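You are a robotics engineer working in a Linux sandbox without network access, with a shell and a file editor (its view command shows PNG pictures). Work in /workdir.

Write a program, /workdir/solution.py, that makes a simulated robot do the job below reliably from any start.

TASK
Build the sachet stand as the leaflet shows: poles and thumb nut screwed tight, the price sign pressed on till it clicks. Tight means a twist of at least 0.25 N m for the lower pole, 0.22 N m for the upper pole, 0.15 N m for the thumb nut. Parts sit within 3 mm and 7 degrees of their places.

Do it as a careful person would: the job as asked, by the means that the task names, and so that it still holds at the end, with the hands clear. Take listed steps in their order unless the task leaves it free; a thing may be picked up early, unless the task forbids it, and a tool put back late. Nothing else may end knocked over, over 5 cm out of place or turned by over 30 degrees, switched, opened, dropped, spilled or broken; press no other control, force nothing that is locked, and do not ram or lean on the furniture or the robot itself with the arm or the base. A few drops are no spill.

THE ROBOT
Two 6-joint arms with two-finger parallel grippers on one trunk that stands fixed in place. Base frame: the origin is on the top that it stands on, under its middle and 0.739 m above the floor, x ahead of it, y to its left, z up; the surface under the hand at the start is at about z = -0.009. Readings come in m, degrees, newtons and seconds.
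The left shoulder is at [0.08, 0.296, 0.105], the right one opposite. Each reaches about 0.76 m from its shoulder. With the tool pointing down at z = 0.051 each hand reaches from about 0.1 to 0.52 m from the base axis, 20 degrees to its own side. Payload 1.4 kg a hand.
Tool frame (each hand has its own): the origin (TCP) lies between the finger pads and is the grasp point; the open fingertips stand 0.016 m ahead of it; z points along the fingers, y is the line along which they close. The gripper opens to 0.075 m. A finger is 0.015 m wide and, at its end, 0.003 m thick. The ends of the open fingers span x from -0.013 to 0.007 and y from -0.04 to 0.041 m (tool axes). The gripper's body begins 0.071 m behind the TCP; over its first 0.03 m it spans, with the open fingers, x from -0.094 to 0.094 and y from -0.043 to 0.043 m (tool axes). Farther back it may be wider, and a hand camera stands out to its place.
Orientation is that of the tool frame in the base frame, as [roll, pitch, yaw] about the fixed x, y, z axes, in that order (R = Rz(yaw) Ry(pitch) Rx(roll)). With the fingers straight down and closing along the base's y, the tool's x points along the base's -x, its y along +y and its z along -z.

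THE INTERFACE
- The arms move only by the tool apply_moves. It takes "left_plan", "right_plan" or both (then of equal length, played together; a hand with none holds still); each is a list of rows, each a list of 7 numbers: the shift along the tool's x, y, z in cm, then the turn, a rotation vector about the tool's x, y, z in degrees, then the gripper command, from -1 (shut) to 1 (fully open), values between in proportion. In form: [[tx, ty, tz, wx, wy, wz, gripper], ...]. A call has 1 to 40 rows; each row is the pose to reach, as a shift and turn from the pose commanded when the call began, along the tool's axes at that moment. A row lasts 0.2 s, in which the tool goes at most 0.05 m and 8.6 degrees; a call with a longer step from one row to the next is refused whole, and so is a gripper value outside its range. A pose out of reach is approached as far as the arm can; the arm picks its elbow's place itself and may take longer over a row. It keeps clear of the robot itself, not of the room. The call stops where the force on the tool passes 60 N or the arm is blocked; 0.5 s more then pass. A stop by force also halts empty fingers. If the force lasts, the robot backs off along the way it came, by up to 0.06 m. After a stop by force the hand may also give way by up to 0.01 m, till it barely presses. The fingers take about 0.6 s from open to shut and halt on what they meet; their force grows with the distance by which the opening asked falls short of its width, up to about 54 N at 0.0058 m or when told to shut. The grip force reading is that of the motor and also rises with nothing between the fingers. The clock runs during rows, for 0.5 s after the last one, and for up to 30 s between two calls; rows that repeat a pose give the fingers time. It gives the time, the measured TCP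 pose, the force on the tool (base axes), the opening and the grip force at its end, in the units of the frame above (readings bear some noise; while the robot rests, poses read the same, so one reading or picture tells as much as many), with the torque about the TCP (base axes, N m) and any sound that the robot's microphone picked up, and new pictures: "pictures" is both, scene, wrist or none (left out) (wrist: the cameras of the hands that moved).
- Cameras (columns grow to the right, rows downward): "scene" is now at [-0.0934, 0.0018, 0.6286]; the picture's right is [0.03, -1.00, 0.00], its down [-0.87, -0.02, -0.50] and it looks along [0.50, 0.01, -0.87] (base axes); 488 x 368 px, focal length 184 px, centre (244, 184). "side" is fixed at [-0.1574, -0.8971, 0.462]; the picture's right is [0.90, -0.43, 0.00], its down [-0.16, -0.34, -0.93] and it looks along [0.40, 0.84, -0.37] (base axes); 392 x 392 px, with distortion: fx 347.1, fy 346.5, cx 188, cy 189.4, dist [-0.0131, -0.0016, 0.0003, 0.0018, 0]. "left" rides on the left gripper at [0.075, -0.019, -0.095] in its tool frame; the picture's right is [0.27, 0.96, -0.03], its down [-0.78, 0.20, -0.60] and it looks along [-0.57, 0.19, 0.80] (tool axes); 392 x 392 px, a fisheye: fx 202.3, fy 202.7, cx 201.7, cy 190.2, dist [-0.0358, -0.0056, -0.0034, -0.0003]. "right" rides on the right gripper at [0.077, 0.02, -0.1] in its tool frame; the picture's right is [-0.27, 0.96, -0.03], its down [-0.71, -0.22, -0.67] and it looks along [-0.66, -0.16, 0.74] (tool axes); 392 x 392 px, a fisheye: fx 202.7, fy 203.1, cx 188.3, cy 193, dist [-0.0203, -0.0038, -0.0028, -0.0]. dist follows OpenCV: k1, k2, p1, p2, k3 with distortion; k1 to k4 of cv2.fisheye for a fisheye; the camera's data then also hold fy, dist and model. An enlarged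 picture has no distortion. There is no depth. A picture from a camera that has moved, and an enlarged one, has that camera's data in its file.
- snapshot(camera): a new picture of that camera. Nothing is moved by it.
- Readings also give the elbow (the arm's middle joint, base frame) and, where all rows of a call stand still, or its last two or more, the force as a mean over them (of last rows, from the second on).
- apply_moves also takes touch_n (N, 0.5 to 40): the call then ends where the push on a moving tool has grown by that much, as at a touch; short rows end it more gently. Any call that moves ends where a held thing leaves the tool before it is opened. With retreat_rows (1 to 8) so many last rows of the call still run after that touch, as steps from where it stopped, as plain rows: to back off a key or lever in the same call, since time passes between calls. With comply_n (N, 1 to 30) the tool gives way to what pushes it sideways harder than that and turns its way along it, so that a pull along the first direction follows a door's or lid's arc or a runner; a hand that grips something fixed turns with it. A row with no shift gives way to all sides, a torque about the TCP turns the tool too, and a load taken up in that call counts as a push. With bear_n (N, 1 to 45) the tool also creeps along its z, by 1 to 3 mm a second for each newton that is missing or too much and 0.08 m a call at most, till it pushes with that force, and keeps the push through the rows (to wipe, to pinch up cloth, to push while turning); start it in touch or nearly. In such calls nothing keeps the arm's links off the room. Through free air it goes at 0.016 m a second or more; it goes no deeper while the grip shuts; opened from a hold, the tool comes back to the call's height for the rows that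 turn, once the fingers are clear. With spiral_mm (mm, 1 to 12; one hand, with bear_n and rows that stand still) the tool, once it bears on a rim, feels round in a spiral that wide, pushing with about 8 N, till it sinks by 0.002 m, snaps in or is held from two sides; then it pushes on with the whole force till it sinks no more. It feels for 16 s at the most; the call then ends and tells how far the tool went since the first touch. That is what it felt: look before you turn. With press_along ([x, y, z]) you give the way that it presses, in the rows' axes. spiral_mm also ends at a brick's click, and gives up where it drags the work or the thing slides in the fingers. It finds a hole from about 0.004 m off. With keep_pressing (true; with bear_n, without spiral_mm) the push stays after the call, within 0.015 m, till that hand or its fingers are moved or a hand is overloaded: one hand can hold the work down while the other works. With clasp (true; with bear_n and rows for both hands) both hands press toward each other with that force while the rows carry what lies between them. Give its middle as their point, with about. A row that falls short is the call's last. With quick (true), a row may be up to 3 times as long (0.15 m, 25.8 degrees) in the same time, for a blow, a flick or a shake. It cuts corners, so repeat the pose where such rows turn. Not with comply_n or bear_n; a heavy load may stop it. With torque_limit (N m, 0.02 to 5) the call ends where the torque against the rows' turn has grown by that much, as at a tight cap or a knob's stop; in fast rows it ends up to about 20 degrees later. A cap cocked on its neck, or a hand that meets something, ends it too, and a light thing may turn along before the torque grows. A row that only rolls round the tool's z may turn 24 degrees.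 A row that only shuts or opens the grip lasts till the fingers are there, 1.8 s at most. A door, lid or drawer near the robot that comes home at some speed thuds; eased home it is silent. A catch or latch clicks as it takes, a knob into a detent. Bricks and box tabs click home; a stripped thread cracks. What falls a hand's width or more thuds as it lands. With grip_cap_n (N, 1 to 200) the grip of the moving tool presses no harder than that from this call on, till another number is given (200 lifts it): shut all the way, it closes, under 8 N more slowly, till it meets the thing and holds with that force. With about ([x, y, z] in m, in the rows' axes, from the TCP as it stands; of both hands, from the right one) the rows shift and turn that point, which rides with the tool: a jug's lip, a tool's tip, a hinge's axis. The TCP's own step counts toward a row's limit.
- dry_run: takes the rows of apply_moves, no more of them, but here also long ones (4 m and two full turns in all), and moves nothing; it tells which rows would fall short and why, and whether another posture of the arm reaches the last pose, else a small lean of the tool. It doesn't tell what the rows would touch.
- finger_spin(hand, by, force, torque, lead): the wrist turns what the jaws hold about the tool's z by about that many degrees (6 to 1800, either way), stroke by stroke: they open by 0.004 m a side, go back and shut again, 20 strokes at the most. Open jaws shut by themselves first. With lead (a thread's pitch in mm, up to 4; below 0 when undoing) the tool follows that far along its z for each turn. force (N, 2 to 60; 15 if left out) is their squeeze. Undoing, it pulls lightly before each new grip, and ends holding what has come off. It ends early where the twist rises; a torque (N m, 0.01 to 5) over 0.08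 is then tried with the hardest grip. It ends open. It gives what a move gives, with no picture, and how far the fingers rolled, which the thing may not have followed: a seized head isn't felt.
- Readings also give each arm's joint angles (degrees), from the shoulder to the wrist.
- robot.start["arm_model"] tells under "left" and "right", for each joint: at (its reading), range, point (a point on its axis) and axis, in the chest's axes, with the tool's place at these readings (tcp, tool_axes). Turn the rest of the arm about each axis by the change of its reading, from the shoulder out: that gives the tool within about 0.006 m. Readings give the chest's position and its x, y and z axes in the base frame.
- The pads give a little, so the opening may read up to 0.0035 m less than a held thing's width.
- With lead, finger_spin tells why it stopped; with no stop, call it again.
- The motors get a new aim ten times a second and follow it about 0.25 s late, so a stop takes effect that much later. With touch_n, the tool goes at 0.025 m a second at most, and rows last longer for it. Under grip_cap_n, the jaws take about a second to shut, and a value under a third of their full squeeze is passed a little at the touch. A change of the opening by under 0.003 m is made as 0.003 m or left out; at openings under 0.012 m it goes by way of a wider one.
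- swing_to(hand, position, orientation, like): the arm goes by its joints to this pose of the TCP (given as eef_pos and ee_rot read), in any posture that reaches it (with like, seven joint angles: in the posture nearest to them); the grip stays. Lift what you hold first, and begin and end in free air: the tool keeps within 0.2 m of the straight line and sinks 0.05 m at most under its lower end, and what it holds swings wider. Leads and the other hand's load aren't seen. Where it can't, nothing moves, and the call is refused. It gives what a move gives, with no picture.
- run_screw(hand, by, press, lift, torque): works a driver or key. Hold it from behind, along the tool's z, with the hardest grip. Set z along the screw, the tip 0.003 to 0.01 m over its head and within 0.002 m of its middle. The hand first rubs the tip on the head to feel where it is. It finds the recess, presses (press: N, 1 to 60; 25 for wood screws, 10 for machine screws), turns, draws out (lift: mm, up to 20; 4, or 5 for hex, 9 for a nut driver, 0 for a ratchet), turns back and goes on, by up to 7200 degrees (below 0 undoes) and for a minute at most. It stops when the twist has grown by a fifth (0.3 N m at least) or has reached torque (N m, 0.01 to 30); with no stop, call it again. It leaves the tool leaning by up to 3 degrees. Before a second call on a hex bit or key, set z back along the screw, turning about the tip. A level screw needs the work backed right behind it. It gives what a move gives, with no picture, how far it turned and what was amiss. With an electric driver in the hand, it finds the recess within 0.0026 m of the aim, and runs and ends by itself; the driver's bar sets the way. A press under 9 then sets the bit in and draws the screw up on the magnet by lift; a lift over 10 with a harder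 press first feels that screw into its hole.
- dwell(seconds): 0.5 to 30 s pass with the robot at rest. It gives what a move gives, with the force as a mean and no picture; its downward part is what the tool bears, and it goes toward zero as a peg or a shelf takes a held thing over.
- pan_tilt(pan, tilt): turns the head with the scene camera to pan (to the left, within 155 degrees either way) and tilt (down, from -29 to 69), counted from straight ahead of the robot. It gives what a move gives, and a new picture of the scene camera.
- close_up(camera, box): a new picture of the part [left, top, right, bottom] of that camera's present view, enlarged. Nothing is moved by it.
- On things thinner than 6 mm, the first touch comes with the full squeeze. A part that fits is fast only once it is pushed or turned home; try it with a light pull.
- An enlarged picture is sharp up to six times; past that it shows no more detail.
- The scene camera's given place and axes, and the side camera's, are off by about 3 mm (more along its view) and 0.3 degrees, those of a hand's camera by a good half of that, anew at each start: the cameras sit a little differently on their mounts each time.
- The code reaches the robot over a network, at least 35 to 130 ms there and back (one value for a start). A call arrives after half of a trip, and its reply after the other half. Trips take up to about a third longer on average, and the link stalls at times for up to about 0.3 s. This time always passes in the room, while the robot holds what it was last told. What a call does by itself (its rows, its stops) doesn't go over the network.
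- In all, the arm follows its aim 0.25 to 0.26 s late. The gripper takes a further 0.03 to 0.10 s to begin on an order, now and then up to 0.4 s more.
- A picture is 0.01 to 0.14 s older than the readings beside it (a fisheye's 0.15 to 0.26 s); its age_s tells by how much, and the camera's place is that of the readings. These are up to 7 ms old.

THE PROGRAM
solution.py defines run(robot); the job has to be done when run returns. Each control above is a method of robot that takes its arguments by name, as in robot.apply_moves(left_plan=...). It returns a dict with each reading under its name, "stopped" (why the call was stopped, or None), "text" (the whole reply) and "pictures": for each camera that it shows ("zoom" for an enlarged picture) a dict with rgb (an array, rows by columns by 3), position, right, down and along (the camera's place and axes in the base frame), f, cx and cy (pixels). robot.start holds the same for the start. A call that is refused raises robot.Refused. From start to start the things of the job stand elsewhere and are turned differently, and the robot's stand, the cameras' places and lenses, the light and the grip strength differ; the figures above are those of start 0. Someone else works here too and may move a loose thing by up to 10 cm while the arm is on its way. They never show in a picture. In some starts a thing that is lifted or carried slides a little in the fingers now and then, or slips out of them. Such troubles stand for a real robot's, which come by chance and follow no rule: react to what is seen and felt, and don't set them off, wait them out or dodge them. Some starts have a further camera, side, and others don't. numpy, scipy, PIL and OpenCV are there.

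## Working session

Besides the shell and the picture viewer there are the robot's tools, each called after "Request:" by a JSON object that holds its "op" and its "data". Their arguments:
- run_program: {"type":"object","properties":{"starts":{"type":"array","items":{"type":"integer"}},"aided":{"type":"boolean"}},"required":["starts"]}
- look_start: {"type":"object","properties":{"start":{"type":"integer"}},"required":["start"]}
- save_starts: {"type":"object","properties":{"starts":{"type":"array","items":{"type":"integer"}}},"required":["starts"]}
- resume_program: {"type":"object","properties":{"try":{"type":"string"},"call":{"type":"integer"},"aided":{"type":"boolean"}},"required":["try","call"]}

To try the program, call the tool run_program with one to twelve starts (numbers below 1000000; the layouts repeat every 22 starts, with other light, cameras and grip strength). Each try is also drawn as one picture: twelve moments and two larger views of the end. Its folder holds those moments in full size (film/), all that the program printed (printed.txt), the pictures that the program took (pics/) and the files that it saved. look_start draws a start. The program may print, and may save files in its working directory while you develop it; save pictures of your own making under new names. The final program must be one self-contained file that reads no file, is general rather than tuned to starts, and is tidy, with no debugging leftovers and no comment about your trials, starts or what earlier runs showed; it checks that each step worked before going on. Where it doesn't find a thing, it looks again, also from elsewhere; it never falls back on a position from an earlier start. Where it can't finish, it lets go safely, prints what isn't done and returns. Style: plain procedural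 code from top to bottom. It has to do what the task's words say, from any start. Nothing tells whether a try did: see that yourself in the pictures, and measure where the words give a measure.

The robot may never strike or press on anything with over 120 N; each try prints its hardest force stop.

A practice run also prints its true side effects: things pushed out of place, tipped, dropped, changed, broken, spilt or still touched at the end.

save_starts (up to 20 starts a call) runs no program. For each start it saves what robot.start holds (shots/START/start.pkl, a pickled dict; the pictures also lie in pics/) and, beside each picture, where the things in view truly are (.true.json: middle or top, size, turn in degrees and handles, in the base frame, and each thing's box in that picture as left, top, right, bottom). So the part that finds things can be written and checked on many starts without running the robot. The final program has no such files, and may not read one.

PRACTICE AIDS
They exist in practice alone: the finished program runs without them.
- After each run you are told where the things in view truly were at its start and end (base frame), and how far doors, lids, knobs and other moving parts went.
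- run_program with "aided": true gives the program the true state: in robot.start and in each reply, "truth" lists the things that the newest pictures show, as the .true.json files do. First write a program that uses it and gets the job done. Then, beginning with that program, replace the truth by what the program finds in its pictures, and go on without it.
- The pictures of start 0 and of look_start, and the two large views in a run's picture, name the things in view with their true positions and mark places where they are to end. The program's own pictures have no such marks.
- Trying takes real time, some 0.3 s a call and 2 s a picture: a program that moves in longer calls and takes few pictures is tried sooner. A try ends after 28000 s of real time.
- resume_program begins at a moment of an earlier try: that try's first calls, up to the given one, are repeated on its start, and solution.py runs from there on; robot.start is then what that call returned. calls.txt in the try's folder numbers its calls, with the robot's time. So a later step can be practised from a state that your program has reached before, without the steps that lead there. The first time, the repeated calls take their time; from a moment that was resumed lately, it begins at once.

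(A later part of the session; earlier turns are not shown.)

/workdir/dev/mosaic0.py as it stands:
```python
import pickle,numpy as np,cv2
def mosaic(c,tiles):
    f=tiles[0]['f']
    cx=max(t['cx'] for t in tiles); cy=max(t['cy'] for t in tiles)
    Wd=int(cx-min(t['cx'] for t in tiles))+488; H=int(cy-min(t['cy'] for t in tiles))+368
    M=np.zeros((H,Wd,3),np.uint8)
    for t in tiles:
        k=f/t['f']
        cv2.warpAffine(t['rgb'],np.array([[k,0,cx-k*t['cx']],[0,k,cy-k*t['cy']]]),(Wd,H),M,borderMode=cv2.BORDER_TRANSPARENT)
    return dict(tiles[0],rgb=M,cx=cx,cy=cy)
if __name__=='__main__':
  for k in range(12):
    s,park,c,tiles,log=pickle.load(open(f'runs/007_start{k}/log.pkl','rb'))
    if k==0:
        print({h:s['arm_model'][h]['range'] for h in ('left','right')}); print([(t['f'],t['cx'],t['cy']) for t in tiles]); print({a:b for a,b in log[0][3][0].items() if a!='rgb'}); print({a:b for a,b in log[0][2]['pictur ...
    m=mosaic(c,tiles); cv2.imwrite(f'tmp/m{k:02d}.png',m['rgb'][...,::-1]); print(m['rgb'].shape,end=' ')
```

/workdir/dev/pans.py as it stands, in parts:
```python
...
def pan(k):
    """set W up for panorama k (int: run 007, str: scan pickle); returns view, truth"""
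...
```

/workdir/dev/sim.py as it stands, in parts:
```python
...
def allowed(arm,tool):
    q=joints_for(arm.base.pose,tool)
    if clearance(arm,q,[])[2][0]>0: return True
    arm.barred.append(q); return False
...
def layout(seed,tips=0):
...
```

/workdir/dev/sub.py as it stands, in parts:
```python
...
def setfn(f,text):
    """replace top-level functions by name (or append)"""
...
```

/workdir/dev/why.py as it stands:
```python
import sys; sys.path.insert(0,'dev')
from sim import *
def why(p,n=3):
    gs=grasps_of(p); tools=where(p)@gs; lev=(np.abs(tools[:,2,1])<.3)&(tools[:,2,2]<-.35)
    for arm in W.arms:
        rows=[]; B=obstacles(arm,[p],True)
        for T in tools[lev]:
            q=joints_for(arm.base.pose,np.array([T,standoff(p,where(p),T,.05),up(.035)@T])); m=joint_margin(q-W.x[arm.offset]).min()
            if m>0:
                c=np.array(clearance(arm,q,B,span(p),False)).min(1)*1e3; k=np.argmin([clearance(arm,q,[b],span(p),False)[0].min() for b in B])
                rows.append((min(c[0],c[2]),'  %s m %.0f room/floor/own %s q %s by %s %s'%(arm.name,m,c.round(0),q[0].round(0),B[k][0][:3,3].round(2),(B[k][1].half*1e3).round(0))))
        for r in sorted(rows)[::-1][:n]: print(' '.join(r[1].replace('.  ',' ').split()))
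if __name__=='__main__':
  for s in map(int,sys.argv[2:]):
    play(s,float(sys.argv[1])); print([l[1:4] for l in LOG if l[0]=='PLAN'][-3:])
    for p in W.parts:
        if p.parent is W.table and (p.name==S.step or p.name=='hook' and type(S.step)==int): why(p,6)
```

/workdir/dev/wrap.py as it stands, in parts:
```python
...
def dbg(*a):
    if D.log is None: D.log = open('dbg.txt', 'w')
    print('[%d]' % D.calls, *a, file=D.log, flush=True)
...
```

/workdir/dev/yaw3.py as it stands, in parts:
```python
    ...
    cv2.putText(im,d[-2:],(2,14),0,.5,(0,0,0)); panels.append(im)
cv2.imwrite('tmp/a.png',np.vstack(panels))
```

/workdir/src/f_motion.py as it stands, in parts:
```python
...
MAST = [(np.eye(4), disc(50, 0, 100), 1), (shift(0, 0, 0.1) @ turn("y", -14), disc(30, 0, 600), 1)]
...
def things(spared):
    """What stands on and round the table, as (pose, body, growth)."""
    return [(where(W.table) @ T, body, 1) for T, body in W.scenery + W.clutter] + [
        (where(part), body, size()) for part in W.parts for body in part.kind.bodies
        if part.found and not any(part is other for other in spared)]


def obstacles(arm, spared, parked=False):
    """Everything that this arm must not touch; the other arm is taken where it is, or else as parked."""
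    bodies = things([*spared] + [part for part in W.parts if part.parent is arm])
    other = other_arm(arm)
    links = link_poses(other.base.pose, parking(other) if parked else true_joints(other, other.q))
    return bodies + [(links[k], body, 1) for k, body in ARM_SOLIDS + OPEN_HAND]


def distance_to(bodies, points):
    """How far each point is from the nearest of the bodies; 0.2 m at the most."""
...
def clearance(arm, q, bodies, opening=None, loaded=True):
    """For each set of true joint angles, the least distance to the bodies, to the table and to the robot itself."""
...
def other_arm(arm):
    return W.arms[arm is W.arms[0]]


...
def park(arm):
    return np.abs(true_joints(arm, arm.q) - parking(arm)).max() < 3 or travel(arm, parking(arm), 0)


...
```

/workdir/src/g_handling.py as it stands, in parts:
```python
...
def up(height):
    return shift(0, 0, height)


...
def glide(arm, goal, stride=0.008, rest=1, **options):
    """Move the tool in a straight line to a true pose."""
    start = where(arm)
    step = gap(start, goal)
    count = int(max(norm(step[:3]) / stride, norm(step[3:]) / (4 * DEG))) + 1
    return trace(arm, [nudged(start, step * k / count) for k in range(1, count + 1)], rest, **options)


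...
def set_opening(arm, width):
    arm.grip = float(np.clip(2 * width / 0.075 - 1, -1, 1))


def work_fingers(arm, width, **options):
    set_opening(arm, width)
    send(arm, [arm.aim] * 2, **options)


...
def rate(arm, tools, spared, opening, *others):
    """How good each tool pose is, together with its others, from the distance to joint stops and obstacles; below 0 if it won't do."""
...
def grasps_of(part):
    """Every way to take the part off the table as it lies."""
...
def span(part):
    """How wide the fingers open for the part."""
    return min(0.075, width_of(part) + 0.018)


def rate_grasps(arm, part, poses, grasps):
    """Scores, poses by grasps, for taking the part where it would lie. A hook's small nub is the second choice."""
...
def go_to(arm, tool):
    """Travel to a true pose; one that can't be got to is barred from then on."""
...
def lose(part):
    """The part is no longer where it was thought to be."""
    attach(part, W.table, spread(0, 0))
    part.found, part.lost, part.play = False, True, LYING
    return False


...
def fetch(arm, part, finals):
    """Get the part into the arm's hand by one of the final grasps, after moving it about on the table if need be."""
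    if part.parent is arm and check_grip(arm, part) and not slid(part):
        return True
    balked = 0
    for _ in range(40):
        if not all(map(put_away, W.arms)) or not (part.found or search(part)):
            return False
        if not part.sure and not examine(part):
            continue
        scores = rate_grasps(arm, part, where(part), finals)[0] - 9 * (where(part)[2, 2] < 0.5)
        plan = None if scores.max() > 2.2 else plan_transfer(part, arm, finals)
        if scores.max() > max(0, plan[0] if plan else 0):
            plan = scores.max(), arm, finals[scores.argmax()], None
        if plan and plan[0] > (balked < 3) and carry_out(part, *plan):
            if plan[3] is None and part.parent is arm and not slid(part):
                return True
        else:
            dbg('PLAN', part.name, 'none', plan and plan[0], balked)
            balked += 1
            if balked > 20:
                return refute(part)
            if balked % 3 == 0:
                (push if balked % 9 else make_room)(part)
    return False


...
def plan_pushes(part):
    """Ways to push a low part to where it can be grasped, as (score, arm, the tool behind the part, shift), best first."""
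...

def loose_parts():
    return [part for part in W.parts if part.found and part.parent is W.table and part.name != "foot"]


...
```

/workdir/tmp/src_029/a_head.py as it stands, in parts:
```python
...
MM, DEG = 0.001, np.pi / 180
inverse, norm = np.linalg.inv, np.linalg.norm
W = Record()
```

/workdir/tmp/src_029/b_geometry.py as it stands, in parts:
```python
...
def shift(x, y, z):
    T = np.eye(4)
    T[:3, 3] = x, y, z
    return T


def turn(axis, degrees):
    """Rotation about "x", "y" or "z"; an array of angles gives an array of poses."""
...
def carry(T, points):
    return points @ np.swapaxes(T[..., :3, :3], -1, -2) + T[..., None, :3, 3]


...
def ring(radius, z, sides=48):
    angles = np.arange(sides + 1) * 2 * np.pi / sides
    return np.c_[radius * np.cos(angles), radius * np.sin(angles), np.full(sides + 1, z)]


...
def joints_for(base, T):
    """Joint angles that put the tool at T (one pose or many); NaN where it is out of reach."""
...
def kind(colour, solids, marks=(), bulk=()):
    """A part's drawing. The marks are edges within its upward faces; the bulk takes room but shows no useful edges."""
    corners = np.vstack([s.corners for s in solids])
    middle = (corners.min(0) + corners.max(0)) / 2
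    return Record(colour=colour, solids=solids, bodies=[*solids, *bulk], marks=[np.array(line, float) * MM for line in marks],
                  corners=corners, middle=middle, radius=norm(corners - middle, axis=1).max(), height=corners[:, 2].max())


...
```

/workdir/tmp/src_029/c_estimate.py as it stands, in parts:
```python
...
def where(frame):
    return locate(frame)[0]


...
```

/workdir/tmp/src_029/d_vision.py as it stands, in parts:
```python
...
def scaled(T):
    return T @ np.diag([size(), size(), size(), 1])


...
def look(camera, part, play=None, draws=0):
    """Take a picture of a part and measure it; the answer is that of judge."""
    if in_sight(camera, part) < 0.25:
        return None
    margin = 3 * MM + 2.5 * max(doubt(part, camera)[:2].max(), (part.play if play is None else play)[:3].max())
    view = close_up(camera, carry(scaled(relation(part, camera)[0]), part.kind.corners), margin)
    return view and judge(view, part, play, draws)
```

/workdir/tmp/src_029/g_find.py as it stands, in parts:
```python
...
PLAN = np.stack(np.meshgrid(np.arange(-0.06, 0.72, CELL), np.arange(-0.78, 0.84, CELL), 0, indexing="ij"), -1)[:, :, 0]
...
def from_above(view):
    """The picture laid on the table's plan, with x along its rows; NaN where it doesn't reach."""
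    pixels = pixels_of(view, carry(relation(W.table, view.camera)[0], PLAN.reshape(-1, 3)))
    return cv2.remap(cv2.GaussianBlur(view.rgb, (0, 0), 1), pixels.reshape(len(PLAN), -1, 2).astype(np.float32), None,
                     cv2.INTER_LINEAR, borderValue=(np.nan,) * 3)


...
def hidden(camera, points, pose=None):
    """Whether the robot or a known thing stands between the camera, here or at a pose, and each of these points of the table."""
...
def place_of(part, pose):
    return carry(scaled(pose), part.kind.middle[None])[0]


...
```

```bash
cd /workdir && sed -i 's/min(c\[0\],c\[2\]+12)/min(c[0],c[2])/' dev/why.py && sed -i 's/why(p,2)/why(p,6)/' dev/why.py && python dev/why.py 0 3
```

```text
3 picks 77 drags 0 [8.   0.32 0.01] cpu 13  retry:6 FAIL 6 [([0.127, 0.279], 76, 0)] 
[('hook', 'none', None), ('hook', 'none', None), ('hook', 'none', None)]
left m 1 room/floor/own [30. 13. -8.] q [ -7 21. 130 74 5 -5.] by [ 0.06 0.3 -0 ] [ 38. 102 12.]
left m 8 room/floor/own [ 15 5. -22.] q [ 52 8. 146 64. -15 19.] by [ 0.06 0.3 -0 ] [ 38. 102 12.]
left m 8 room/floor/own [ 21 18. -24.] q [ 27. -68. 157 72. -16. -38.] by [ 0.06 0.3 -0 ] [ 38. 102 12.]
left m 6 room/floor/own [ 28 18. -27.] q [ -5 -2. 140 67 4 -8.] by [ 0.06 0.3 -0 ] [ 38. 102 12.]
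left m 9 room/floor/own [ 15 5. -30.] q [ 49 -5. 149 63. -13 24.] by [ 0.06 0.3 -0 ] [ 38. 102 12.]
left m 9 room/floor/own [ 15 4. -30.] q [ 41. -24. 154 63 -8 34.] by [ 0.06 0.3 -0 ] [ 38. 102 12.]
right m 57 room/floor/own [-31 4. -27.] q [85. 45. 73. 22. -6. -7.] by [0.06 0.3 0 ] [48. 43. 38.]
right m 54 room/floor/own [-34 4. -27.] q [84. 48. 68. 24. -5. -6.] by [0.06 0.3 0 ] [48. 43. 38.]
right m 48 room/floor/own [-35 4. -27.] q [84. 52. 61. 27. -5. -6.] by [0.06 0.3 0 ] [48. 43. 38.]
```

```bash
cd /workdir && cat > dev/why3.py <<'E'
import sys; sys.path.insert(0,'dev')
from sim import *
def whyp(part):
    corners, body = (carry(scaled(where(part)), points) for points in (part.kind.corners, part.kind.solids[part.name == "hook"].corners))
    N=600
    tools = turn("z", W.random.uniform(0, 360, N)) @ turn("y", W.random.uniform(125, 180, N)) @ turn("z", W.random.uniform(0, 360, N))
    tips = carry(tools, np.array([(x, y, 16) for x in (-6, 7) for y in (-3, 3)]) * MM)
    tools[:, :2, 3] = body[:, :2].mean(0) - tips[..., :2].mean(1)
    tools[:, 2, 3] = corners[:, 2].min() + 4 * MM - tips[..., 2].min(1)
    for way in ring(0.05, 0, 12)[1:]:
        room = distance_to(things([part]) + MAST, np.r_[corners, (corners + corners.mean(0)) / 2] + np.linspace(0, way, 9)[:, None]).min(1)
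        worth = [max(rate_grasps(arm, part, shift(*way*k) @ where(part), grasps_of(part)).max() for arm in W.arms).round(1) for k in (.5,1,1.5)]
        back = way / norm(way) * (((corners - body.mean(0)) @ way).min() / norm(way) - 0.016)
        starts = shift(*back) @ tools
        o=[]
        for arm in W.arms:
            a,b=rate(arm, starts, [], 0, up(0.04) @ starts), rate(arm, tools, [part], 0, shift(*back + 1.2 * way) @ tools)
            o.append((a.max().round(1),b.max().round(1),np.minimum(a,b).max().round(1)))
        print(way[:2],(room[[0,room.argmin()]]*1e3).round(),np.array(worth),np.array(o).ravel())
layout(int(sys.argv[1]))
xy=np.array(sys.argv[2:4],float); p=min([p for p in W.parts if p.found],key=lambda p:norm(place_of(p,where(p))[:2]-xy))
for o in W.parts:
    if o is not p and o.name not in('foot',): o.found=False
whyp(p)
E
python dev/why3.py 3 .127 .279; cat src/b_geometry.py | sed -n 1,158p
```

```text
[0.043 0.025] [14. 14.] [-0.2  3.4  4.8] [-1.   4.  -1.  -1.   3.3 -1. ]
[0.025 0.043] [14. 14.] [-0.3  2.4  4. ] [ 0.1  4.   0.1 -0.2  3.3 -0.6]
[0.   0.05] [14. 14.] [-0.4 -0.2  0.9] [3.1 3.9 2.9 3.8 3.3 3.3]
[-0.025  0.043] [14. -8.] [-0.4 -0.4 -0.4] [4.9 3.2 3.2 4.7 2.5 2.5]
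[-0.043  0.025] [ 14. -11.] [-0.4 -0.4 -0.4] [ 4.9  0.3  0.3  4.7 -0.3 -0.3]
[-0.05  0.  ] [ 14. -11.] [-0.4 -0.4 -0.4] [ 4.7 -0.8 -0.8  4.7 -0.7 -0.7]
[-0.043 -0.025] [ 14. -11.] [-0.4 -0.4 -0.4] [4.7 2.2 2.1 4.  0.7 0.7]
[-0.025 -0.043] [14. -8.] [-0.4  0.  -0.4] [3.9 3.4 3.4 3.2 2.7 0.6]
[-0.   -0.05] [14. 14.] [-0.4  0.8  1.1] [ 2.2  4.   2.2 -0.   3.3 -0. ]
[ 0.025 -0.043] [14. 14.] [-0.   0.9  3.3] [ 0.2  4.   0.2 -1.   3.3 -1. ]
[ 0.043 -0.025] [14. 14.] [-0.1  2.8  5. ] [-0.6  4.  -0.6 -1.   3.3 -1. ]
[ 0.05 -0.  ] [14. 14.] [-0.3  3.4  5. ] [-1.   4.  -1.  -0.8  3.3 -0.8]


# ---------------------------------------------------------------- geometry

def shift(x, y, z):
    T = np.eye(4)
    T[:3, 3] = x, y, z
    return T


def turn(axis, degrees):
    """Rotation about "x", "y" or "z"; an array of angles gives an array of poses."""
    angle = np.radians(degrees)
    i = "xyz".index(axis)
    j, k = (i + 1) % 3, (i + 2) % 3
    T = np.zeros(np.shape(angle) + (4, 4))
    T[..., i, i] = T[..., 3, 3] = 1
    T[..., j, j] = T[..., k, k] = np.cos(angle)
    T[..., k, j], T[..., j, k] = np.sin(angle), -np.sin(angle)
    return T


def pose_from(position, rotation):
    T = shift(*position)
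    T[:3, :3] = rotation.as_matrix()
    return T


def carry(T, points):
    return points @ np.swapaxes(T[..., :3, :3], -1, -2) + T[..., None, :3, 3]


def nudged(T, step):
    """T shifted by step[:3] and turned about its own origin by step[3:], both in its parent's axes."""
    moved = shift(*(T[:3, 3] + step[:3]))
    moved[:3, :3] = cv2.Rodrigues(np.array(step[3:6], float))[0] @ T[:3, :3]
    return moved


def gap(A, B):
    """The step that nudges A onto B."""
    return np.r_[B[:3, 3] - A[:3, 3], Rotation.from_matrix(B[:3, :3] @ A[:3, :3].T).as_rotvec()]


def heading(vector):
    return np.degrees(np.arctan2(vector[1], vector[0]))


def wrapped(degrees, period=360):
    return (degrees + period / 2) % period - period / 2


def solid(points, turned=False):
    """The convex body round the points (mm): its corners, its planes and its bounds."""
    corners = np.array(points, float) * MM
    return Record(corners=corners, planes=np.unique(ConvexHull(corners).equations.round(6), axis=0), turned=turned,
                  middle=(corners.min(0) + corners.max(0)) / 2, half=np.ptp(corners, axis=0) / 2)


def ring(radius, z, sides=48):
    angles = np.arange(sides + 1) * 2 * np.pi / sides
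    return np.c_[radius * np.cos(angles), radius * np.sin(angles), np.full(sides + 1, z)]


def lathe(*profile, sides=48):
    return solid(np.vstack([ring(radius, z, sides)[1:] for radius, z in profile]), turned=True)


def disc(radius, low, high, bevel=0.0, sides=48):
    return lathe((radius - bevel, low), (radius, low + bevel), (radius, high - bevel), (radius - bevel, high), sides=sides)


def block(xs, ys, zs, bevel=0.0):
    corners = np.array(list(itertools.product(xs, ys, zs)), float)
    inward = bevel * np.sign(corners.mean(0) - corners)
    return solid(np.vstack([corners + inward * (1 - keep) for keep in np.eye(3)]))


# ---------------------------------------------------------------- the arms

JOINT_RANGE = np.array([[-148, -88, 2, -88, -88, -118], [148, 118, 175, 88, 88, 118]])


def link_poses(base, q):
    """Turret, upper arm, forearm, wrist, neck and tool for the joint angles q (one set or many)."""
    turret = base @ turn("z", q[..., 0])
    upper = turret @ shift(0.02, 0, 0.105) @ turn("y", q[..., 1])
    fore = upper @ shift(0, 0, 0.264) @ turn("y", q[..., 2] - 90)
    wrist = fore @ shift(0.245, 0, 0.06) @ turn("y", q[..., 3] - 90)
    neck = wrist @ shift(0, 0, -0.074) @ turn("x", q[..., 4])
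    tool = neck @ turn("z", q[..., 5]) @ shift(-0.044, 0, -0.1663) @ turn("y", 180)
    return turret, upper, fore, wrist, neck, tool


def joint_axes(links):
    """The six joints' directions and a point on each."""
    frames = [(links[k], axis) for k, axis in ((0, 2), (1, 1), (2, 1), (3, 1), (4, 0), (4, 2))]
    return np.array([T[:3, axis] for T, axis in frames]), np.array([T[:3, 3] for T, _ in frames])


def joints_for(base, T):
    """Joint angles that put the tool at T (one pose or many); NaN where it is out of reach."""
    T = inverse(base) @ T
    neck = T[..., :3, 3] + T[..., :3, :3] @ [-0.044, 0, -0.1663]
    swing = np.degrees(np.arctan2(neck[..., 1], neck[..., 0]))
    M = turn("z", -swing) @ T @ turn("y", 180)
    pitch = np.arctan2(M[..., 0, 2], M[..., 2, 2])
    out = np.hypot(neck[..., 0], neck[..., 1]) + 0.074 * np.sin(pitch) - 0.02
    up = neck[..., 2] + 0.074 * np.cos(pitch) - 0.105
    upper, fore = 0.264, np.hypot(0.245, 0.06)
    cosine = (out ** 2 + up ** 2 - upper ** 2 - fore ** 2) / (2 * upper * fore)
    bend = np.arccos(np.where(np.abs(cosine) <= 1, cosine, np.nan))
    shoulder = np.arctan2(out, up) - np.arctan2(fore * np.sin(bend), upper + fore * np.cos(bend))
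    elbow = bend + np.arctan2(0.06, 0.245)
    lean, roll = np.arcsin(np.clip(-M[..., 1, 2], -1, 1)), np.arctan2(M[..., 1, 0], M[..., 1, 1])
    return np.degrees(np.stack([swing * DEG, shoulder, elbow, pitch - shoulder - elbow + np.pi, lean, roll], -1))


def joint_margin(q):
    """Degrees left to the nearest joint stop; negative beyond one or out of reach."""
    return np.nan_to_num(np.minimum(q - JOINT_RANGE[0], JOINT_RANGE[1] - q).min(-1), nan=-99)


def hand_solids(opening, margin):
    """Fingers and gripper body in the tool frame, for an opening and a margin in mm."""
    side = [(7, 16, 3), (-6, 16, 3), (-19, 0, 5), (-35, -20, 9), (-55, -40, 14), (7, -40, 18), (-85, -62, 22), (7, -62, 22)]
    fingers = [solid([(x + np.sign(x) * margin, sign * (opening / 2 + y), z + margin)
                      for x, z, thick in side for y in (-margin, thick + margin)]) for sign in (1, -1)]
    return fingers + [block((-95, 8 + margin), (-60, 60), (-85, -62))]


# ---------------------------------------------------------------- the kit

def kind(colour, solids, marks=(), bulk=()):
    """A part's drawing. The marks are edges within its upward faces; the bulk takes room but shows no useful edges."""
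    corners = np.vstack([s.corners for s in solids])
    middle = (corners.min(0) + corners.max(0)) / 2
    return Record(colour=colour, solids=solids, bodies=[*solids, *bulk], marks=[np.array(line, float) * MM for line in marks],
                  corners=corners, middle=middle, radius=norm(corners - middle, axis=1).max(), height=corners[:, 2].max())


T_SLOT = np.array([(28.7, -4.05), (23.8, -4.05), (23.8, -6.85), (15.3, -6.85), (15.3, 6.85), (23.8, 6.85), (23.8, 4.05), (28.7, 4.05)])
HUB_TOP = np.vstack([np.c_[T_SLOT, np.full(8, 22)], ring(29, 22)[2:7]])
PAINTS = {"red": (-2, 26), "yellow": (45, 24), "green": (130, 45), "blue": (220, 30)}
HUES = dict(PAINTS, brass=PAINTS["yellow"])
KINDS = {
    "foot": kind("white", [lathe((3.85, 32), (3.85, 40), (2.95, 42)), disc(5, 31.4, 32)], bulk=[disc(70, 0, 18), disc(5, 18, 32)]),
    "collar": kind("red", [disc(21, 0, 14, 0.85)], [ring(5.45, 14)]),
    "lower pole": kind("steel", [lathe((12.5, 0), (12.5, 72.9), (11.4, 74)), lathe((3.85, 74), (3.85, 82), (2.95, 84))], [ring(11.4, 74)]),
    "upper pole": kind("steel", [lathe((12.5, 0), (12.5, 73.1), (11.6, 74)), lathe((6.25, 74), (6.25, 104.1), (5.8, 104.6)),
                                 lathe((3.3, 104.6), (3.3, 125), (2.95, 126.7))], [ring(11.6, 74)]),
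    "hub": kind("blue", [disc(29, 0, 22)], [ring(6.8, 22), *carry(turn("z", np.arange(6) * 60), HUB_TOP)]),
    "hook": kind("yellow", [block((-4, 4), (-6.6, 6.6), (0, 17.8), 0.4), block((0, 70), (-3.75, 3.75), (0, 17.8), 0.4),
                            block((63.5, 70), (-3.75, 3.75), (10, 26.5), 0.4)]),
    "cover": kind("green", [disc(29, 0, 8, 0.85)], [ring(6.8, 8)]),
    "nut": kind("brass", [disc(14, 0, 12, 0.5, 12)], [ring(4.4, 12)]),
    "sign": kind("red", [lathe((21.5, 0), (22.2, 0.7), (22.2, 31.1), (20.3, 33))]),
}
```

```bash
cd /workdir && cat dev/sub.py && python - <<'E'
import sys; sys.path.insert(0,'dev')
from sub import *
setfn('src/g_handling.py', '''def plan_pushes(part):
    """Ways to push a low part to where it can be grasped, as (score, arm, the tool behind the part, shift), best first."""
    corners, body = (carry(scaled(where(part)), points) for points in (part.kind.corners, part.kind.solids[part.name == "hook"].corners))
    azimuth, tilt, roll, back = W.random.uniform([0, 125, 0, 0.008], [360, 180, 360, part.kind.radius + 0.025], (1500, 4)).T
    tools = turn("z", azimuth) @ turn("y", tilt) @ turn("z", roll)
    tips = carry(tools, np.array([(x, y, 16) for x in (-6, 7) for y in (-3, 3)]) * MM)
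    tools[:, :2, 3] = body[:, :2].mean(0) - tips[..., :2].mean(1)
    tools[:, 2, 3] = corners[:, 2].min() + 4 * MM - tips[..., 2].min(1)
    plans = []
    for way, length in itertools.product(ring(1, 0, 12)[1:], (0.06, 0.12) * int(np.ptp(body[:, 2]) < 0.065)):
        room = distance_to(things([part]) + MAST, np.r_[corners, (corners + corners.mean(0)) / 2] + np.linspace(0, way * length, 13)[:, None]).min(1)
        if room.min() > min(room[0] - 1 * MM, 4 * MM):
            worth = max(rate_grasps(arm, part, shift(*way * (length - 0.01)) @ where(part), grasps_of(part)).max() for arm in W.arms)
            starts = tools - back[:, None, None] * (shift(*way) - np.eye(4))
            for arm in W.arms * int(worth > 1):
                scores = np.minimum(rate(arm, starts, [], 0, up(0.04) @ starts), rate(arm, tools, [part], 0, shift(*way * length) @ starts))
                plans.append((min(scores.max(), worth) * (1.3 - 5 * length), arm, starts[(scores - 20 * back).argmax()], shift(*way * length)))
    return sorted((plan for plan in plans if plan[0] > 1), key=lambda plan: -plan[0])
''')
E
cat > dev/why3.py <<'E'
import sys; sys.path.insert(0,'dev')
from sim import *
layout(int(sys.argv[1]))
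xy=np.array(sys.argv[2:4],float); p=min([p for p in W.parts if p.found],key=lambda p:norm(place_of(p,where(p))[:2]-xy))
for o in W.parts:
    if o is not p and o.name not in('foot',): o.found=False
t=time.time(); P=plan_pushes(p); print(time.time()-t)
for s,a,T,w in P: print(round(s,1),a.name,w[:2,3],T[:3,3],T[:3,2],(np.array(clearance(a,joints_for(a.base.pose,T),obstacles(a,[],True),0))*1e3).round().ravel())
E
python dev/why3.py 3 .127 .279
```

```text
def sub(f,*pairs):
    s=open(f).read()
    for a,b in pairs:
        assert a in s,(f,a); s=s.replace(a,b)
    open(f,'w').write(s)
def setfn(f,text):
    """replace top-level functions by name (or append)"""
    import re
    s=open(f).read()
    for blk in re.split(r'\n\n\n(?=def )',text.strip('\n')):
        name=re.match(r'def (\w+)',blk).group(1)
        m=re.search(r'^def %s\(.*?(?=\n\n\n\S|\Z)'%name,s,re.S|re.M)
        s=(s[:m.start()]+blk+s[m.end():]) if m else s.rstrip('\n')+'\n\n\n'+blk
    open(f,'w').write(s.rstrip('\n')+'\n')
def movefn(f,name,before):
    import re
    s=open(f).read()
    m=re.search(r'^def %s\(.*?(?=\n\n\n\S|\n*\Z)'%name,s,re.S|re.M); blk=m.group(0)
    s=s[:m.start()-3]+s[m.end():]
    i=s.index('def %s('%before); s=s[:i]+blk+'\n\n\n'+s[i:]
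    open(f,'w').write(s.rstrip('\n')+'\n')
0.7359821796417236
1.3 left [-0.   -0.12] [0.136 0.321 0.016] [-0.516  0.078 -0.853] [1. 5. 3.]
```

```bash
cd /workdir && python - <<'E'
import sys; sys.path.insert(0,'dev')
from sub import *
setfn('src/g_handling.py', '''def plan_pushes(part):
    """Ways to push a low part to where it can be grasped, as (score, arm, the tool behind the part, shift), best first."""
    corners, body = carry(scaled(where(part)), part.kind.corners), part.kind.solids[part.name == "hook"]
    azimuth, tilt, roll, along, back = W.random.uniform([0, 120, 0, -0.8, 0.008], [360, 180, 360, 0.8, part.kind.radius + 0.02], (4000, 5)).T
    tools = turn("z", azimuth) @ turn("y", tilt) @ turn("z", roll)
    tips = carry(tools, np.array([(x, y, 16) for x in (-6, 7) for y in (-3, 3)]) * MM)
    aims = carry(scaled(where(part)), body.middle + np.outer(along, body.half * np.eye(3)[0 if part.name == "hook" else 2]))
    tools[:, :3, 3] = np.c_[(aims - tips.mean(1))[:, :2], corners[:, 2].min() + 4 * MM - tips[..., 2].min(1)]
    plans = []
    for way, length in itertools.product(ring(1, 0, 12)[1:], (0.06, 0.12) * int(np.ptp(corners[:, 2]) < 0.065)):
        room = distance_to(things([part]) + MAST, np.r_[corners, (corners + corners.mean(0)) / 2] + np.linspace(0, way * length, 13)[:, None]).min(1)
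        if room.min() > min(room[0] - 1 * MM, 4 * MM):
            worth = max(rate_grasps(arm, part, shift(*way * (length - 0.01)) @ where(part), grasps_of(part)).max() for arm in W.arms)
            starts = tools - back[:, None, None] * (shift(*way) - np.eye(4))
            for arm in W.arms * int(worth > 1):
                scores = np.minimum(rate(arm, starts, [], 0, up(0.04) @ starts), rate(arm, tools, [part], 0, shift(*way * length) @ starts))
                plans.append((min(scores.max(), worth) * (1.3 - 5 * length), arm, starts[(scores - 20 * back).argmax()], shift(*way * length)))
    return sorted((plan for plan in plans if plan[0] > 1), key=lambda plan: -plan[0])
''')
E
python dev/why3.py 3 .127 .279
```

```text
1.8607738018035889
1.3 left [-0.   -0.12] [0.143 0.34  0.015] [-0.594  0.354 -0.723] [17.  5. 15.]
```

```bash
cd /workdir && cat >> dev/why3.py <<'E'
part=p
corners, body = carry(scaled(where(part)), part.kind.corners), part.kind.solids[part.name == "hook"]
print(corners.min(0),corners.max(0),where(part)[:3,3])
azimuth, tilt, roll, along, back = W.random.uniform([0, 120, 0, -0.8, 0.008], [360, 180, 360, 0.8, part.kind.radius + 0.02], (20000, 5)).T
tools = turn("z", azimuth) @ turn("y", tilt) @ turn("z", roll)
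tips = carry(tools, np.array([(x, y, 16) for x in (-6, 7) for y in (-3, 3)]) * MM)
aims = carry(scaled(where(part)), body.middle + np.outer(along, body.half * np.eye(3)[0 if part.name == "hook" else 2]))
tools[:, :3, 3] = np.c_[(aims - tips.mean(1))[:, :2], corners[:, 2].min() + 4 * MM - tips[..., 2].min(1)]
for way in ring(1,0,12)[[0,1,3,9,11]]:
  for length in (.06,.12):
    room = distance_to(things([part]) + MAST, np.r_[corners, (corners + corners.mean(0)) / 2] + np.linspace(0, way * length, 13)[:, None]).min(1)
    print(way[:2],length,(room[[0,room.argmin()]]*1e3).round(),[rate_grasps(arm, part, shift(*way * (length - 0.01)) @ where(part), grasps_of(part)).max().round(1).item() for arm in W.arms])
  starts = tools - back[:, None, None] * (shift(*way) - np.eye(4))
  for arm in W.arms:
    s=rate(arm, starts, [], 0, up(0.04) @ starts); T=starts[s.argmax()]; q=joints_for(arm.base.pose,np.array([T,up(.04)@T])); B=obstacles(arm,[],True); k=np.argmin([clearance(arm,q,[b],0,False)[0].min() for b in B])
    print('    ',arm.name,s.max().round(1),T[:3,3],T[:3,2],(np.array(clearance(arm,q,B,0))*1e3).round().ravel(),(B[k][1].half*1e3).round(0))
E
python dev/why3.py 3 .127 .279; grep -n "ARM_SOLIDS =" -A4 src/*.py
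```

```text
1.948457956314087
1.3 left [-0.   -0.12] [0.143 0.34  0.015] [-0.594  0.354 -0.723] [17.  5. 15.]
[ 0.112  0.243 -0.005] [0.139 0.314 0.02 ] [ 0.119  0.248 -0.005]
[1. 0.] 0.06 [14. 14.] [3.4, 3.4]
[1. 0.] 0.12 [14. 14.] [4.7, 3.1]
     left 0.0 [0.123 0.302 0.014] [-0.314 -0.584 -0.749] [-4. 25.  5. 45. -0. -2.] [35.  4.  9.]
     right 0.2 [0.113 0.287 0.015] [-0.31   0.534 -0.787] [-2. -3.  5. 45. -5.  5.] [48. 43. 38.]
[0.866 0.5  ] 0.06 [14. 14.] [3.4, 2.3]
[0.866 0.5  ] 0.12 [14. 14.] [4.8, -0.4]
     left 0.2 [0.117 0.29  0.016] [-0.13   0.17  -0.977] [-3. 24.  5. 45. -4. -6.] [35.  4.  9.]
     right 0.2 [0.106 0.238 0.013] [-0.084  0.711 -0.698] [-2. 10.  4. 44. -5. -6.] [4. 7. 9.]
[0. 1.] 0.06 [14. 14.] [-0.2, -0.4]
[0. 1.] 0.12 [14. 14.] [1.3, -0.4]
     left 4.3 [0.132 0.207 0.016] [-0.514  0.081 -0.854] [21. 33.  5. 45. 21. 21.] [ 38. 102.  12.]
     right 4.0 [0.123 0.195 0.016] [-0.041  0.201 -0.979] [17. 25.  4. 44. 20. 20.] [ 38. 102.  12.]
[-0. -1.] 0.06 [14. 14.] [0.8, -0.4]
[-0. -1.] 0.12 [14. 14.] [1.8, 0.6]
     left 3.3 [0.14  0.345 0.014] [-0.585  0.438 -0.682] [18. 38.  5. 45. 15. 19.] [3. 4. 8.]
     right 0.3 [0.14  0.316 0.013] [-0.484  0.634 -0.603] [-3.  5.  5. 45. 22. 28.] [3. 4. 8.]
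[ 0.866 -0.5  ] 0.06 [14. 14.] [0.8, 2.8]
[ 0.866 -0.5  ] 0.12 [14. 14.] [4.7, 3.9]
     left 0.4 [0.127 0.321 0.014] [-0.485 -0.549 -0.681] [-2. 21.  5. 45.  8. -3.] [3. 4. 8.]
     right 0.3 [0.116 0.299 0.015] [-0.31   0.534 -0.787] [-3. -3.  5. 45. -2.  7.] [48. 43. 38.]
src/d_vision.py:231:ARM_SOLIDS = [(0, disc(40, 0, 70, sides=12)), (0, block((-40, 57), (-43, 43), (68, 143))), (1, block((-40, 40), (-45, 45), (0, 305))),
src/d_vision.py-232-              (2, block((-40, 280), (-42, 42), (-20, 100))), (3, block((-35, 85), (-35, 35), (-110, 35))),
src/d_vision.py-233-              (5, block((-76, -12), (-32, 32), (-200, -85))), (5, block((-15, 105), (-35, 35), (-135, -95)))]
src/d_vision.py-234-NEEDED = {"steel": 0.3, "white": 0.3, "blue": 0.38, "red": 0.36}
src/d_vision.py-235-
```

```bash
cd /workdir && python - <<'E'
import sys; sys.path.insert(0,'dev')
from sub import *
s=open('src/g_handling.py').read()
i=s.index('def plan_pushes'); j=s.index('def loose_parts')
s=s[:i]+'''def fingertips_at(part, opening):
    """Tool poses of any lean whose fingertips, so far open, are just over the table and round a point of the part's long axis."""
    azimuth, tilt, roll, along = W.random.uniform([0, 120, 0, -0.9], [360, 180, 360, 0.9], (4000, 4)).T
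    tools, body = turn("z", azimuth) @ turn("y", tilt) @ turn("z", roll), part.kind.solids[part.name == "hook"]
    tips = carry(tools, np.array([(x * MM, side * (opening / 2 + 3 * MM), 0.016) for x in (-6, 7) for side in (-1, 1)]))
    aims = carry(scaled(where(part)), body.middle + np.outer(along, body.half * np.eye(3)[0 if part.name == "hook" else 2]))
    heights = carry(scaled(where(part)), body.corners)[:, 2]
    tools[:, :3, 3] = np.c_[(aims - tips.mean(1))[:, :2], heights.min() + 3 * MM - tips[..., 2].min(1)]
    return tools[np.abs(tools[:, 2, 1]) * opening < np.ptp(heights) / 2]


def plan_shifts(part):
    """Ways to tow or push a low part to where it can be grasped, as (score, arm, opening, tool, shift), best first."""
    corners, plans = carry(scaled(where(part)), part.kind.corners), []
    for way, length in itertools.product(ring(1, 0, 12)[1:], (0.06, 0.12) * int(np.ptp(corners[:, 2]) < 0.065)):
        room = distance_to(things([part]) + MAST, np.r_[corners, (corners + corners.mean(0)) / 2] + np.linspace(0, way * length, 13)[:, None]).min(1)
        if room.min() > min(room[0] - 1 * MM, 4 * MM):
            worth = max(rate_grasps(arm, part, shift(*way * (length - 0.01)) @ where(part), grasps_of(part)).max() for arm in W.arms)
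            for arm, opening in itertools.product(W.arms * int(worth > 1), (span(part), 0)):
                tools = fingertips_at(part, opening)
                back = W.random.uniform(0.008, part.kind.radius + 0.02, len(tools)) * (opening == 0)
                starts = tools - back[:, None, None] * (shift(*way) - np.eye(4))
                scores = np.minimum(rate(arm, starts, [], opening, starts @ up(-0.04)), rate(arm, tools, [part], opening, shift(*way * length) @ starts))
                score = min(scores.max(), worth) * (1.3 - 5 * length) * (2 if opening else 1)
                plans.append((score, arm, opening, starts[(scores - 20 * back).argmax()], shift(*way * length)))
    return sorted((plan for plan in plans if plan[0] > (2 if plan[2] else 1)), key=lambda plan: -plan[0])


def dislodge(part):
    """Slide a part that can't be grasped where it lies onto open table: pinched askew, or else pushed by the shut fingers."""
    for score, arm, opening, tool, way in plan_shifts(part)[:6]:
        dbg('PLAN push', part.name, round(score, 1), arm.name, way[:2, 3], opening, tool[:3, 2], where(part)[:3, 3])
        hold = inverse(where(part)) @ tool
        set_opening(arm, opening)
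        if park(other_arm(arm)) and allowed(arm, tool) and go_to(arm, tool @ up(-0.04)):
            if look(arm.camera, part, draws=6) is not False:
                glide(arm, where(part) @ hold, 0.005)
                work_fingers(arm, 0)
                glide(arm, way @ where(part) @ hold, 0.004, free=False)
                work_fingers(arm, opening)
                glide(arm, where(arm) @ up(-0.04))
            return lose(part)
    return False


'''+s[j:]
s=s.replace('(push if balked % 9 else make_room)','(dislodge if balked % 9 else make_room)')
open('src/g_handling.py','w').write(s)
E
cat > dev/why3.py <<'E'
import sys; sys.path.insert(0,'dev')
from sim import *
layout(int(sys.argv[1]))
xy=np.array(sys.argv[2:4],float); p=min([p for p in W.parts if p.found],key=lambda p:norm(place_of(p,where(p))[:2]-xy))
for o in W.parts:
    if o is not p and o.name not in('foot',): o.found=False
t=time.time(); P=plan_shifts(p); print(time.time()-t)
for s,a,o,T,w in P: print(round(s,1),a.name,round(o,3),w[:2,3],T[:3,3],T[:3,2],T[:3,1],(np.array(clearance(a,joints_for(a.base.pose,T),obstacles(a,[],True),o))*1e3).round().ravel())
E
python dev/why3.py 3 .127 .279
```

```text
3.497586250305176
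3.9 left 0.025 [0.052 0.03 ] [0.143 0.311 0.017] [-0.535 -0.187 -0.824] [-0.517  0.844  0.144] [3. 4. 2.]
3.6 left 0.025 [0.03  0.052] [0.142 0.309 0.016] [-0.565 -0.362 -0.742] [-0.418  0.9   -0.122] [1. 4. 2.]
3.0 left 0.025 [ 0.12 -0.  ] [0.141 0.309 0.018] [-0.38   0.058 -0.923] [-0.439  0.867  0.236] [1. 4. 3.]
2.9 left 0.025 [ 0.104 -0.06 ] [0.141 0.309 0.015] [-0.411 -0.191 -0.892] [-0.407  0.913 -0.008] [1. 4. 3.]
1.9 right 0 [0.03  0.052] [0.115 0.224 0.014] [-0.355  0.557 -0.751] [0.016 0.807 0.591] [6. 4. 3.]
1.3 left 0 [-0.   -0.12] [0.139 0.323 0.015] [-0.568 -0.02  -0.823] [-0.278  0.945  0.169] [3. 4. 5.]
1.1 left 0 [ 0.06  -0.104] [0.132 0.332 0.014] [-0.421 -0.365 -0.83 ] [ 0.348  0.78  -0.52 ] [7. 4. 1.]
```

```bash
cd /workdir && cat dev/pans.py dev/tf.py par dev/wrap.py dev/e4.py | cut -c1-260
```

```text
import sys,time,glob,re; sys.path.insert(0,'dev')
from lib import *
from mosaic0 import mosaic
G=load(); globals().update(G); np.set_printoptions(precision=3,suppress=True,linewidth=170)
LOG=[]; G['dbg']=lambda *a: LOG.append(a)
def pan(k):
    """set W up for panorama k (int: run 007, str: scan pickle); returns view, truth"""
    LOG.clear()
    if isinstance(k,int):
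        s,park_,c,tiles,log=pickle.load(open(f'runs/007_start{k}/log.pkl','rb'))
        begin(Record(start=s))
        for a in W.arms: note_joints(a,joints_for(a.nominal,read_pose(park_,a.name))); a.opening=park_[a.name+'_grip_width']
        W.head.pose=lens_pose(tiles[0]); view=developed(W.scene,mosaic(c,tiles)); map_room(view)
        return view,park_.get('truth') or c.get('truth') or s['truth']
    n,state=pickle.load(open(k,'rb')); vars(W).update(state)
    for p in W.parts: p.kind=KINDS[p.name]; p.refuted=getattr(p,'refuted',[]); p.awry=False; p.lost=getattr(p,'lost',False)
    v=W.view; v.rgb=v.rgb.astype(np.float32)
    return v,state.get('truth')
ALL=list(range(12))+sorted(glob.glob('runs/*/scan_0011.pkl'))
from pans import *
for k in ALL[int(sys.argv[1])::2] if len(sys.argv)==2 else [a for a in ALL if any(s in str(a) for s in sys.argv[2:])][int(sys.argv[1])::2]:
    view,T=pan(k); t0=time.time(); [setattr(p,'lost',True) for p in W.parts if os.environ.get('LOST')]; scan(view,table_spots()); out='%s t%.0f miss %s awry %s | '%(str(k)[5:-14] or k,time.time()-t0,[p.name for p in W.parts if not p.found],[p.name for p in W.p
    for n in KINDS:
        o=[l for l in LOG if l[0]=='OPTION' and l[1]==n]; acc=[l for l in o if l[-1]]
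        out+='%s %.2f '%(n[:3],min([l[2] for l in acc],default=0))
    print(out.replace('0.','.'),flush=True)
    for p in W.parts:
        if p.found and T:
            m=place_of(p,where(p)); t=min([t for t in T if NAMES.get(t['name'])==p.name],key=lambda t:norm(m-t['centre']),default=None)
            if t is None or norm((m-t['centre'])[:2])>.016 or (t['tilt']>45)!=(where(p)[2,2]<.5) or p.name=='hook' and abs(wrapped(heading(where(p)[:,0])-t['yaw']))>6: print('   BAD',p.name,m,round(where(p)[2,2],1),round(heading(where(p)[:,0])),t and (t['centr
#!/bin/bash
s=$1; shift; cd /workdir; (python $s 0 "$@" > tmp/o0 2>&1 & python $s 1 "$@" > tmp/o1 2>&1; wait); cat tmp/o0 tmp/o1

# ======== development wrapper ========
import pickle as _pk, time as _time, traceback as _tb, os as _os
np.set_printoptions(precision=2, suppress=True, linewidth=170)
D = Record(calls=0, zooms=0, log=None, truth={}, fits=0, events=[], t0=_time.time())
NAMES={'stand foot':'foot','collar':'collar','slotted hub':'hub','hook arm':'hook','hub cover':'cover','lower pole':'lower pole','upper pole':'upper pole','thumb nut':'nut','price sign':'sign'}
def dbg(*a):
    if D.log is None: D.log = open('dbg.txt', 'w')
    print('[%d]' % D.calls, *a, file=D.log, flush=True)
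_STD = ('t:', 'left_', 'right_', 'chest', 'head', 'left joints', 'right joints')
class Spy:
    def __init__(self, robot):
        self._r, self.start, self.Refused = robot, robot.start, robot.Refused
    def __getattr__(self, name):
        def call(**kw):
            try: r = getattr(self._r, name)(**kw)
            except self.Refused as e:
                dbg('REFUSED', name, e); raise
            D.calls += 1; D.zooms += name == 'close_up'
            if name not in ('close_up', 'snapshot', 'dry_run'):
                h = kw.get('hand') or ('left' if 'left_plan' in kw else 'right')
                extra = [l for l in r['text'].split('\n') if not l.startswith(_STD)]
                dbg('  ', name, {k: (len(v) if 'plan' in k else np.round(v, 2).tolist() if not isinstance(v, str) else v) for k, v in kw.items()}, 't', r['t'], r[h + '_eef_pos'], 'F', r[h + '_contact_force'], 'M', r[h + '_ft_torque'], 'w', r[h + '_grip_width']
                D.events.append(('move', D.calls, {k: v for k, v in r.items() if k not in ('pictures', 'text', 'truth')}, {a.name: a.aim for a in W.arms}, name, kw))
            if name == 'dry_run' and 'every' not in r['text']: dbg('DRY', r['text'][:300].replace('\n', ' '))
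            if r.get('truth'): D.last = r['truth']
            return r
        return call
_match = match
def match(view, part, play, draws=0):
    fit = _match(view, part, play, draws)
    if fit is None:
        dbg('fit', view.camera.name, part.name, None); return fit
    H, m = measurement(view.camera, part, fit)
    g = gap(relation(part, view.camera)[0], fit.pose)
    txt = '%s %s sup %.2f sh %.2f sur %.0f' % (view.camera.name, part.name, fit.support, fit.share, surprise(H, m))
    dbg('fit', txt, 'mm', np.round(g[:3] / MM, 1), 'deg', np.round(g[3:] / DEG, 1))
    D.events.append(('fit', D.calls, view.camera.name, [p is part for p in W.parts].index(True) if any(p is part for p in W.parts) else -1, fit.pose, fit.rates, fit.misfit, fit.support, fit.share, size(), D.zooms - 1, part.name))
    if view.rgb.shape[1] < 500:
        im = np.clip(view.rgb * 1.3, 0, 255).astype(np.uint8)[..., ::-1].copy()
        for u, w in zip(fit.edges.pixels, fit.weight):
            cv2.circle(im, tuple(np.round(u * 16).astype(int).tolist()), 12, (255, 255, 255) if w > 0.3 else (255, 0, 255), -1, cv2.LINE_AA, 4)
        cv2.putText(im, '%d %s' % (D.calls, txt), (2, 12), 0, 0.42, (0, 255, 255), 1, cv2.LINE_AA)
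        D.fits += 1; cv2.imwrite('fit_%04d_%03d.jpg' % (D.calls, D.fits % 1000), im)
    return fit
def checkpoint(name):
    robot, W.robot = W.robot, None
    _pk.dump((D.calls, dict(vars(W))), open('ck_%s.pkl' % name, 'wb')); W.robot = robot
    dbg('CHECKPOINT', name); print(name[:5], D.calls, end='; ')
def restore(robot, path):
    D.base, state = _pk.load(open(path, 'rb')); vars(W).update(state); W.robot = robot; D.calls = D.base
    for p in W.parts: p.kind = KINDS[p.name]; p.refuted = getattr(p, 'refuted', []); p.awry = getattr(p, 'awry', False); p.lost = getattr(p, 'lost', False); p.sure = getattr(p, 'sure', True)
    for a in W.arms: a.gripped = a.grip; a.barred = getattr(a, 'barred', [])
    W.random = np.random.default_rng(0)
def truth(name=None, camera='scene'):
    T = W.robot.snapshot(camera=camera).get('truth', [])
    return [t for t in T if name is None or NAMES.get(t['name']) in name]
def tell(*names):
    for t in truth(names): dbg('TRUTH', t['name'], t['centre'], 'yaw', t['yaw'], 'tilt', t['tilt'], t['foot_top_z'])
def tpose(t, sc):
    k = KINDS[NAMES[t['name']]]; R = turn('z', t['yaw'])
    if t['tilt'] > 45: return shift(*t['centre'][:2], 0.0125 * sc) @ R @ turn('y', 90) @ shift(0, 0, -k.middle[2] * sc)
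    return shift(*t['centre'][:2], 0) @ R @ shift(-k.middle[0] * sc, 0, 0)
def compare(T):
    for p in W.parts:
        c = carry(scaled(where(p)), p.kind.middle[None])[0]
        t = min([t for t in T if NAMES.get(t['name']) == p.name], key=lambda t: norm(c - t['centre']), default=None)
        if t and p.found: dbg('CMP', p.name, np.round((c - t['centre']) / MM, 1), 'yaw %.0f/%.0f' % (heading(where(p)[:, 0]), t['yaw']), 'tilt', t['tilt'])
_run = globals().get('run')
def run(robot):
    try: experiment(Spy(robot))
    except Exception: print(_tb.format_exc()[-200:]); dbg(_tb.format_exc())
    _pk.dump(D.events, open('events.pkl', 'wb')); print('calls', D.calls, 'real s', round(_time.time() - D.t0))
def rel(part, base):
    A, B = where(part), where(base)
    return np.round(np.r_[(A[:3, 3] - B[:3, 3]) / MM, (A[:2, 2] - B[:2, 2]) / DEG, wrapped(heading(A[:, 0]) - heading(B[:, 0]))], 1)
_attempt, _scan, _survey, _search = attempt, scan, survey, search
def attempt(step, what):
    robot, W.robot = W.robot, None; _pk.dump((D.calls, dict(vars(W))), open('ck_%04d.pkl' % D.calls, 'wb')); W.robot = robot
    ok = _attempt(step, what)
    if not ok: print('x', what, D.calls, end='; ')
    return ok
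def scan(view, spots, *a):
    robot, W.robot = W.robot, None; W.view = Record(**dict(vars(view), rgb=view.rgb.clip(0, 255).astype(np.uint8), slopes={})); _pk.dump((D.calls, dict(vars(W))), open('scan_%04d.pkl' % D.calls, 'wb')); W.robot = robot; del W.view
    return _scan(view, spots, *a)
def survey():
    _survey(); compare(truth()); dbg('size', size(), 'table', W.table.pose[2, 3])
def search(part, *a):
    c = D.calls; tell(part.name); ok = _search(part, *a); D.searches = getattr(D, 'searches', 0) + 1
    if D.searches < 8: print('s', part.name, c, int(ok), end='; ')
    assert D.searches < 25
    return ok
def experiment(robot):
    _run(robot)
```

```bash
cd /workdir && (./sim2 0 24 0 | grep -E 'FAIL|retry|drags [1-9]|Error|error')
```

```text
3 picks 21 drags 1 [8.   0.32 0.01] cpu 16  
7 picks 23 drags 1 [8.   0.34 0.  ] cpu 13  
8 picks 22 drags 1 [ 8.    0.29 -0.  ] cpu 13  [('upper pole', [4.0, 4.0, 5.0], 'go_to', 'pick', -3)]
13 picks 22 drags 1 [8.   0.3  0.03] cpu 15  
18 picks 26 drags 1 [ 8.    0.33 -0.01] cpu 26  
23 picks 23 drags 1 [8.   0.3  0.03] cpu 12  
```

```bash
cd /workdir && cat > dev/tw.py <<'E'
from pans import *
ims=[]
for k in sorted(glob.glob('runs/029*/scan_0011.pkl'))[2:8]:
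    view,T=pan(k); W.scenery=[]
    plan=from_above(view)
    cov=hidden(W.scene, PLAN[1::3, 1::3].reshape(-1, 3)).reshape(len(PLAN[1::3]), -1)
    cov=cv2.resize(cov.astype(np.uint8), plan.shape[1::-1])
    im=np.nan_to_num(plan*1.3).clip(0,255).astype(np.uint8)[...,::-1].copy()
    im[cv2.morphologyEx(cov,cv2.MORPH_GRADIENT,np.ones((2,2)))>0]=(0,0,255)
    im=im[::-1,::-1].copy(); cv2.putText(im,k[9:16],(5,20),0,.6,(0,255,255),2); ims.append(im)
cv2.imwrite('tmp/a.png',np.vstack([np.hstack(ims[i:i+2]) for i in (0,2,4)]))
E
cd /workdir && python dev/tw.py
```

```text
(no output)
```

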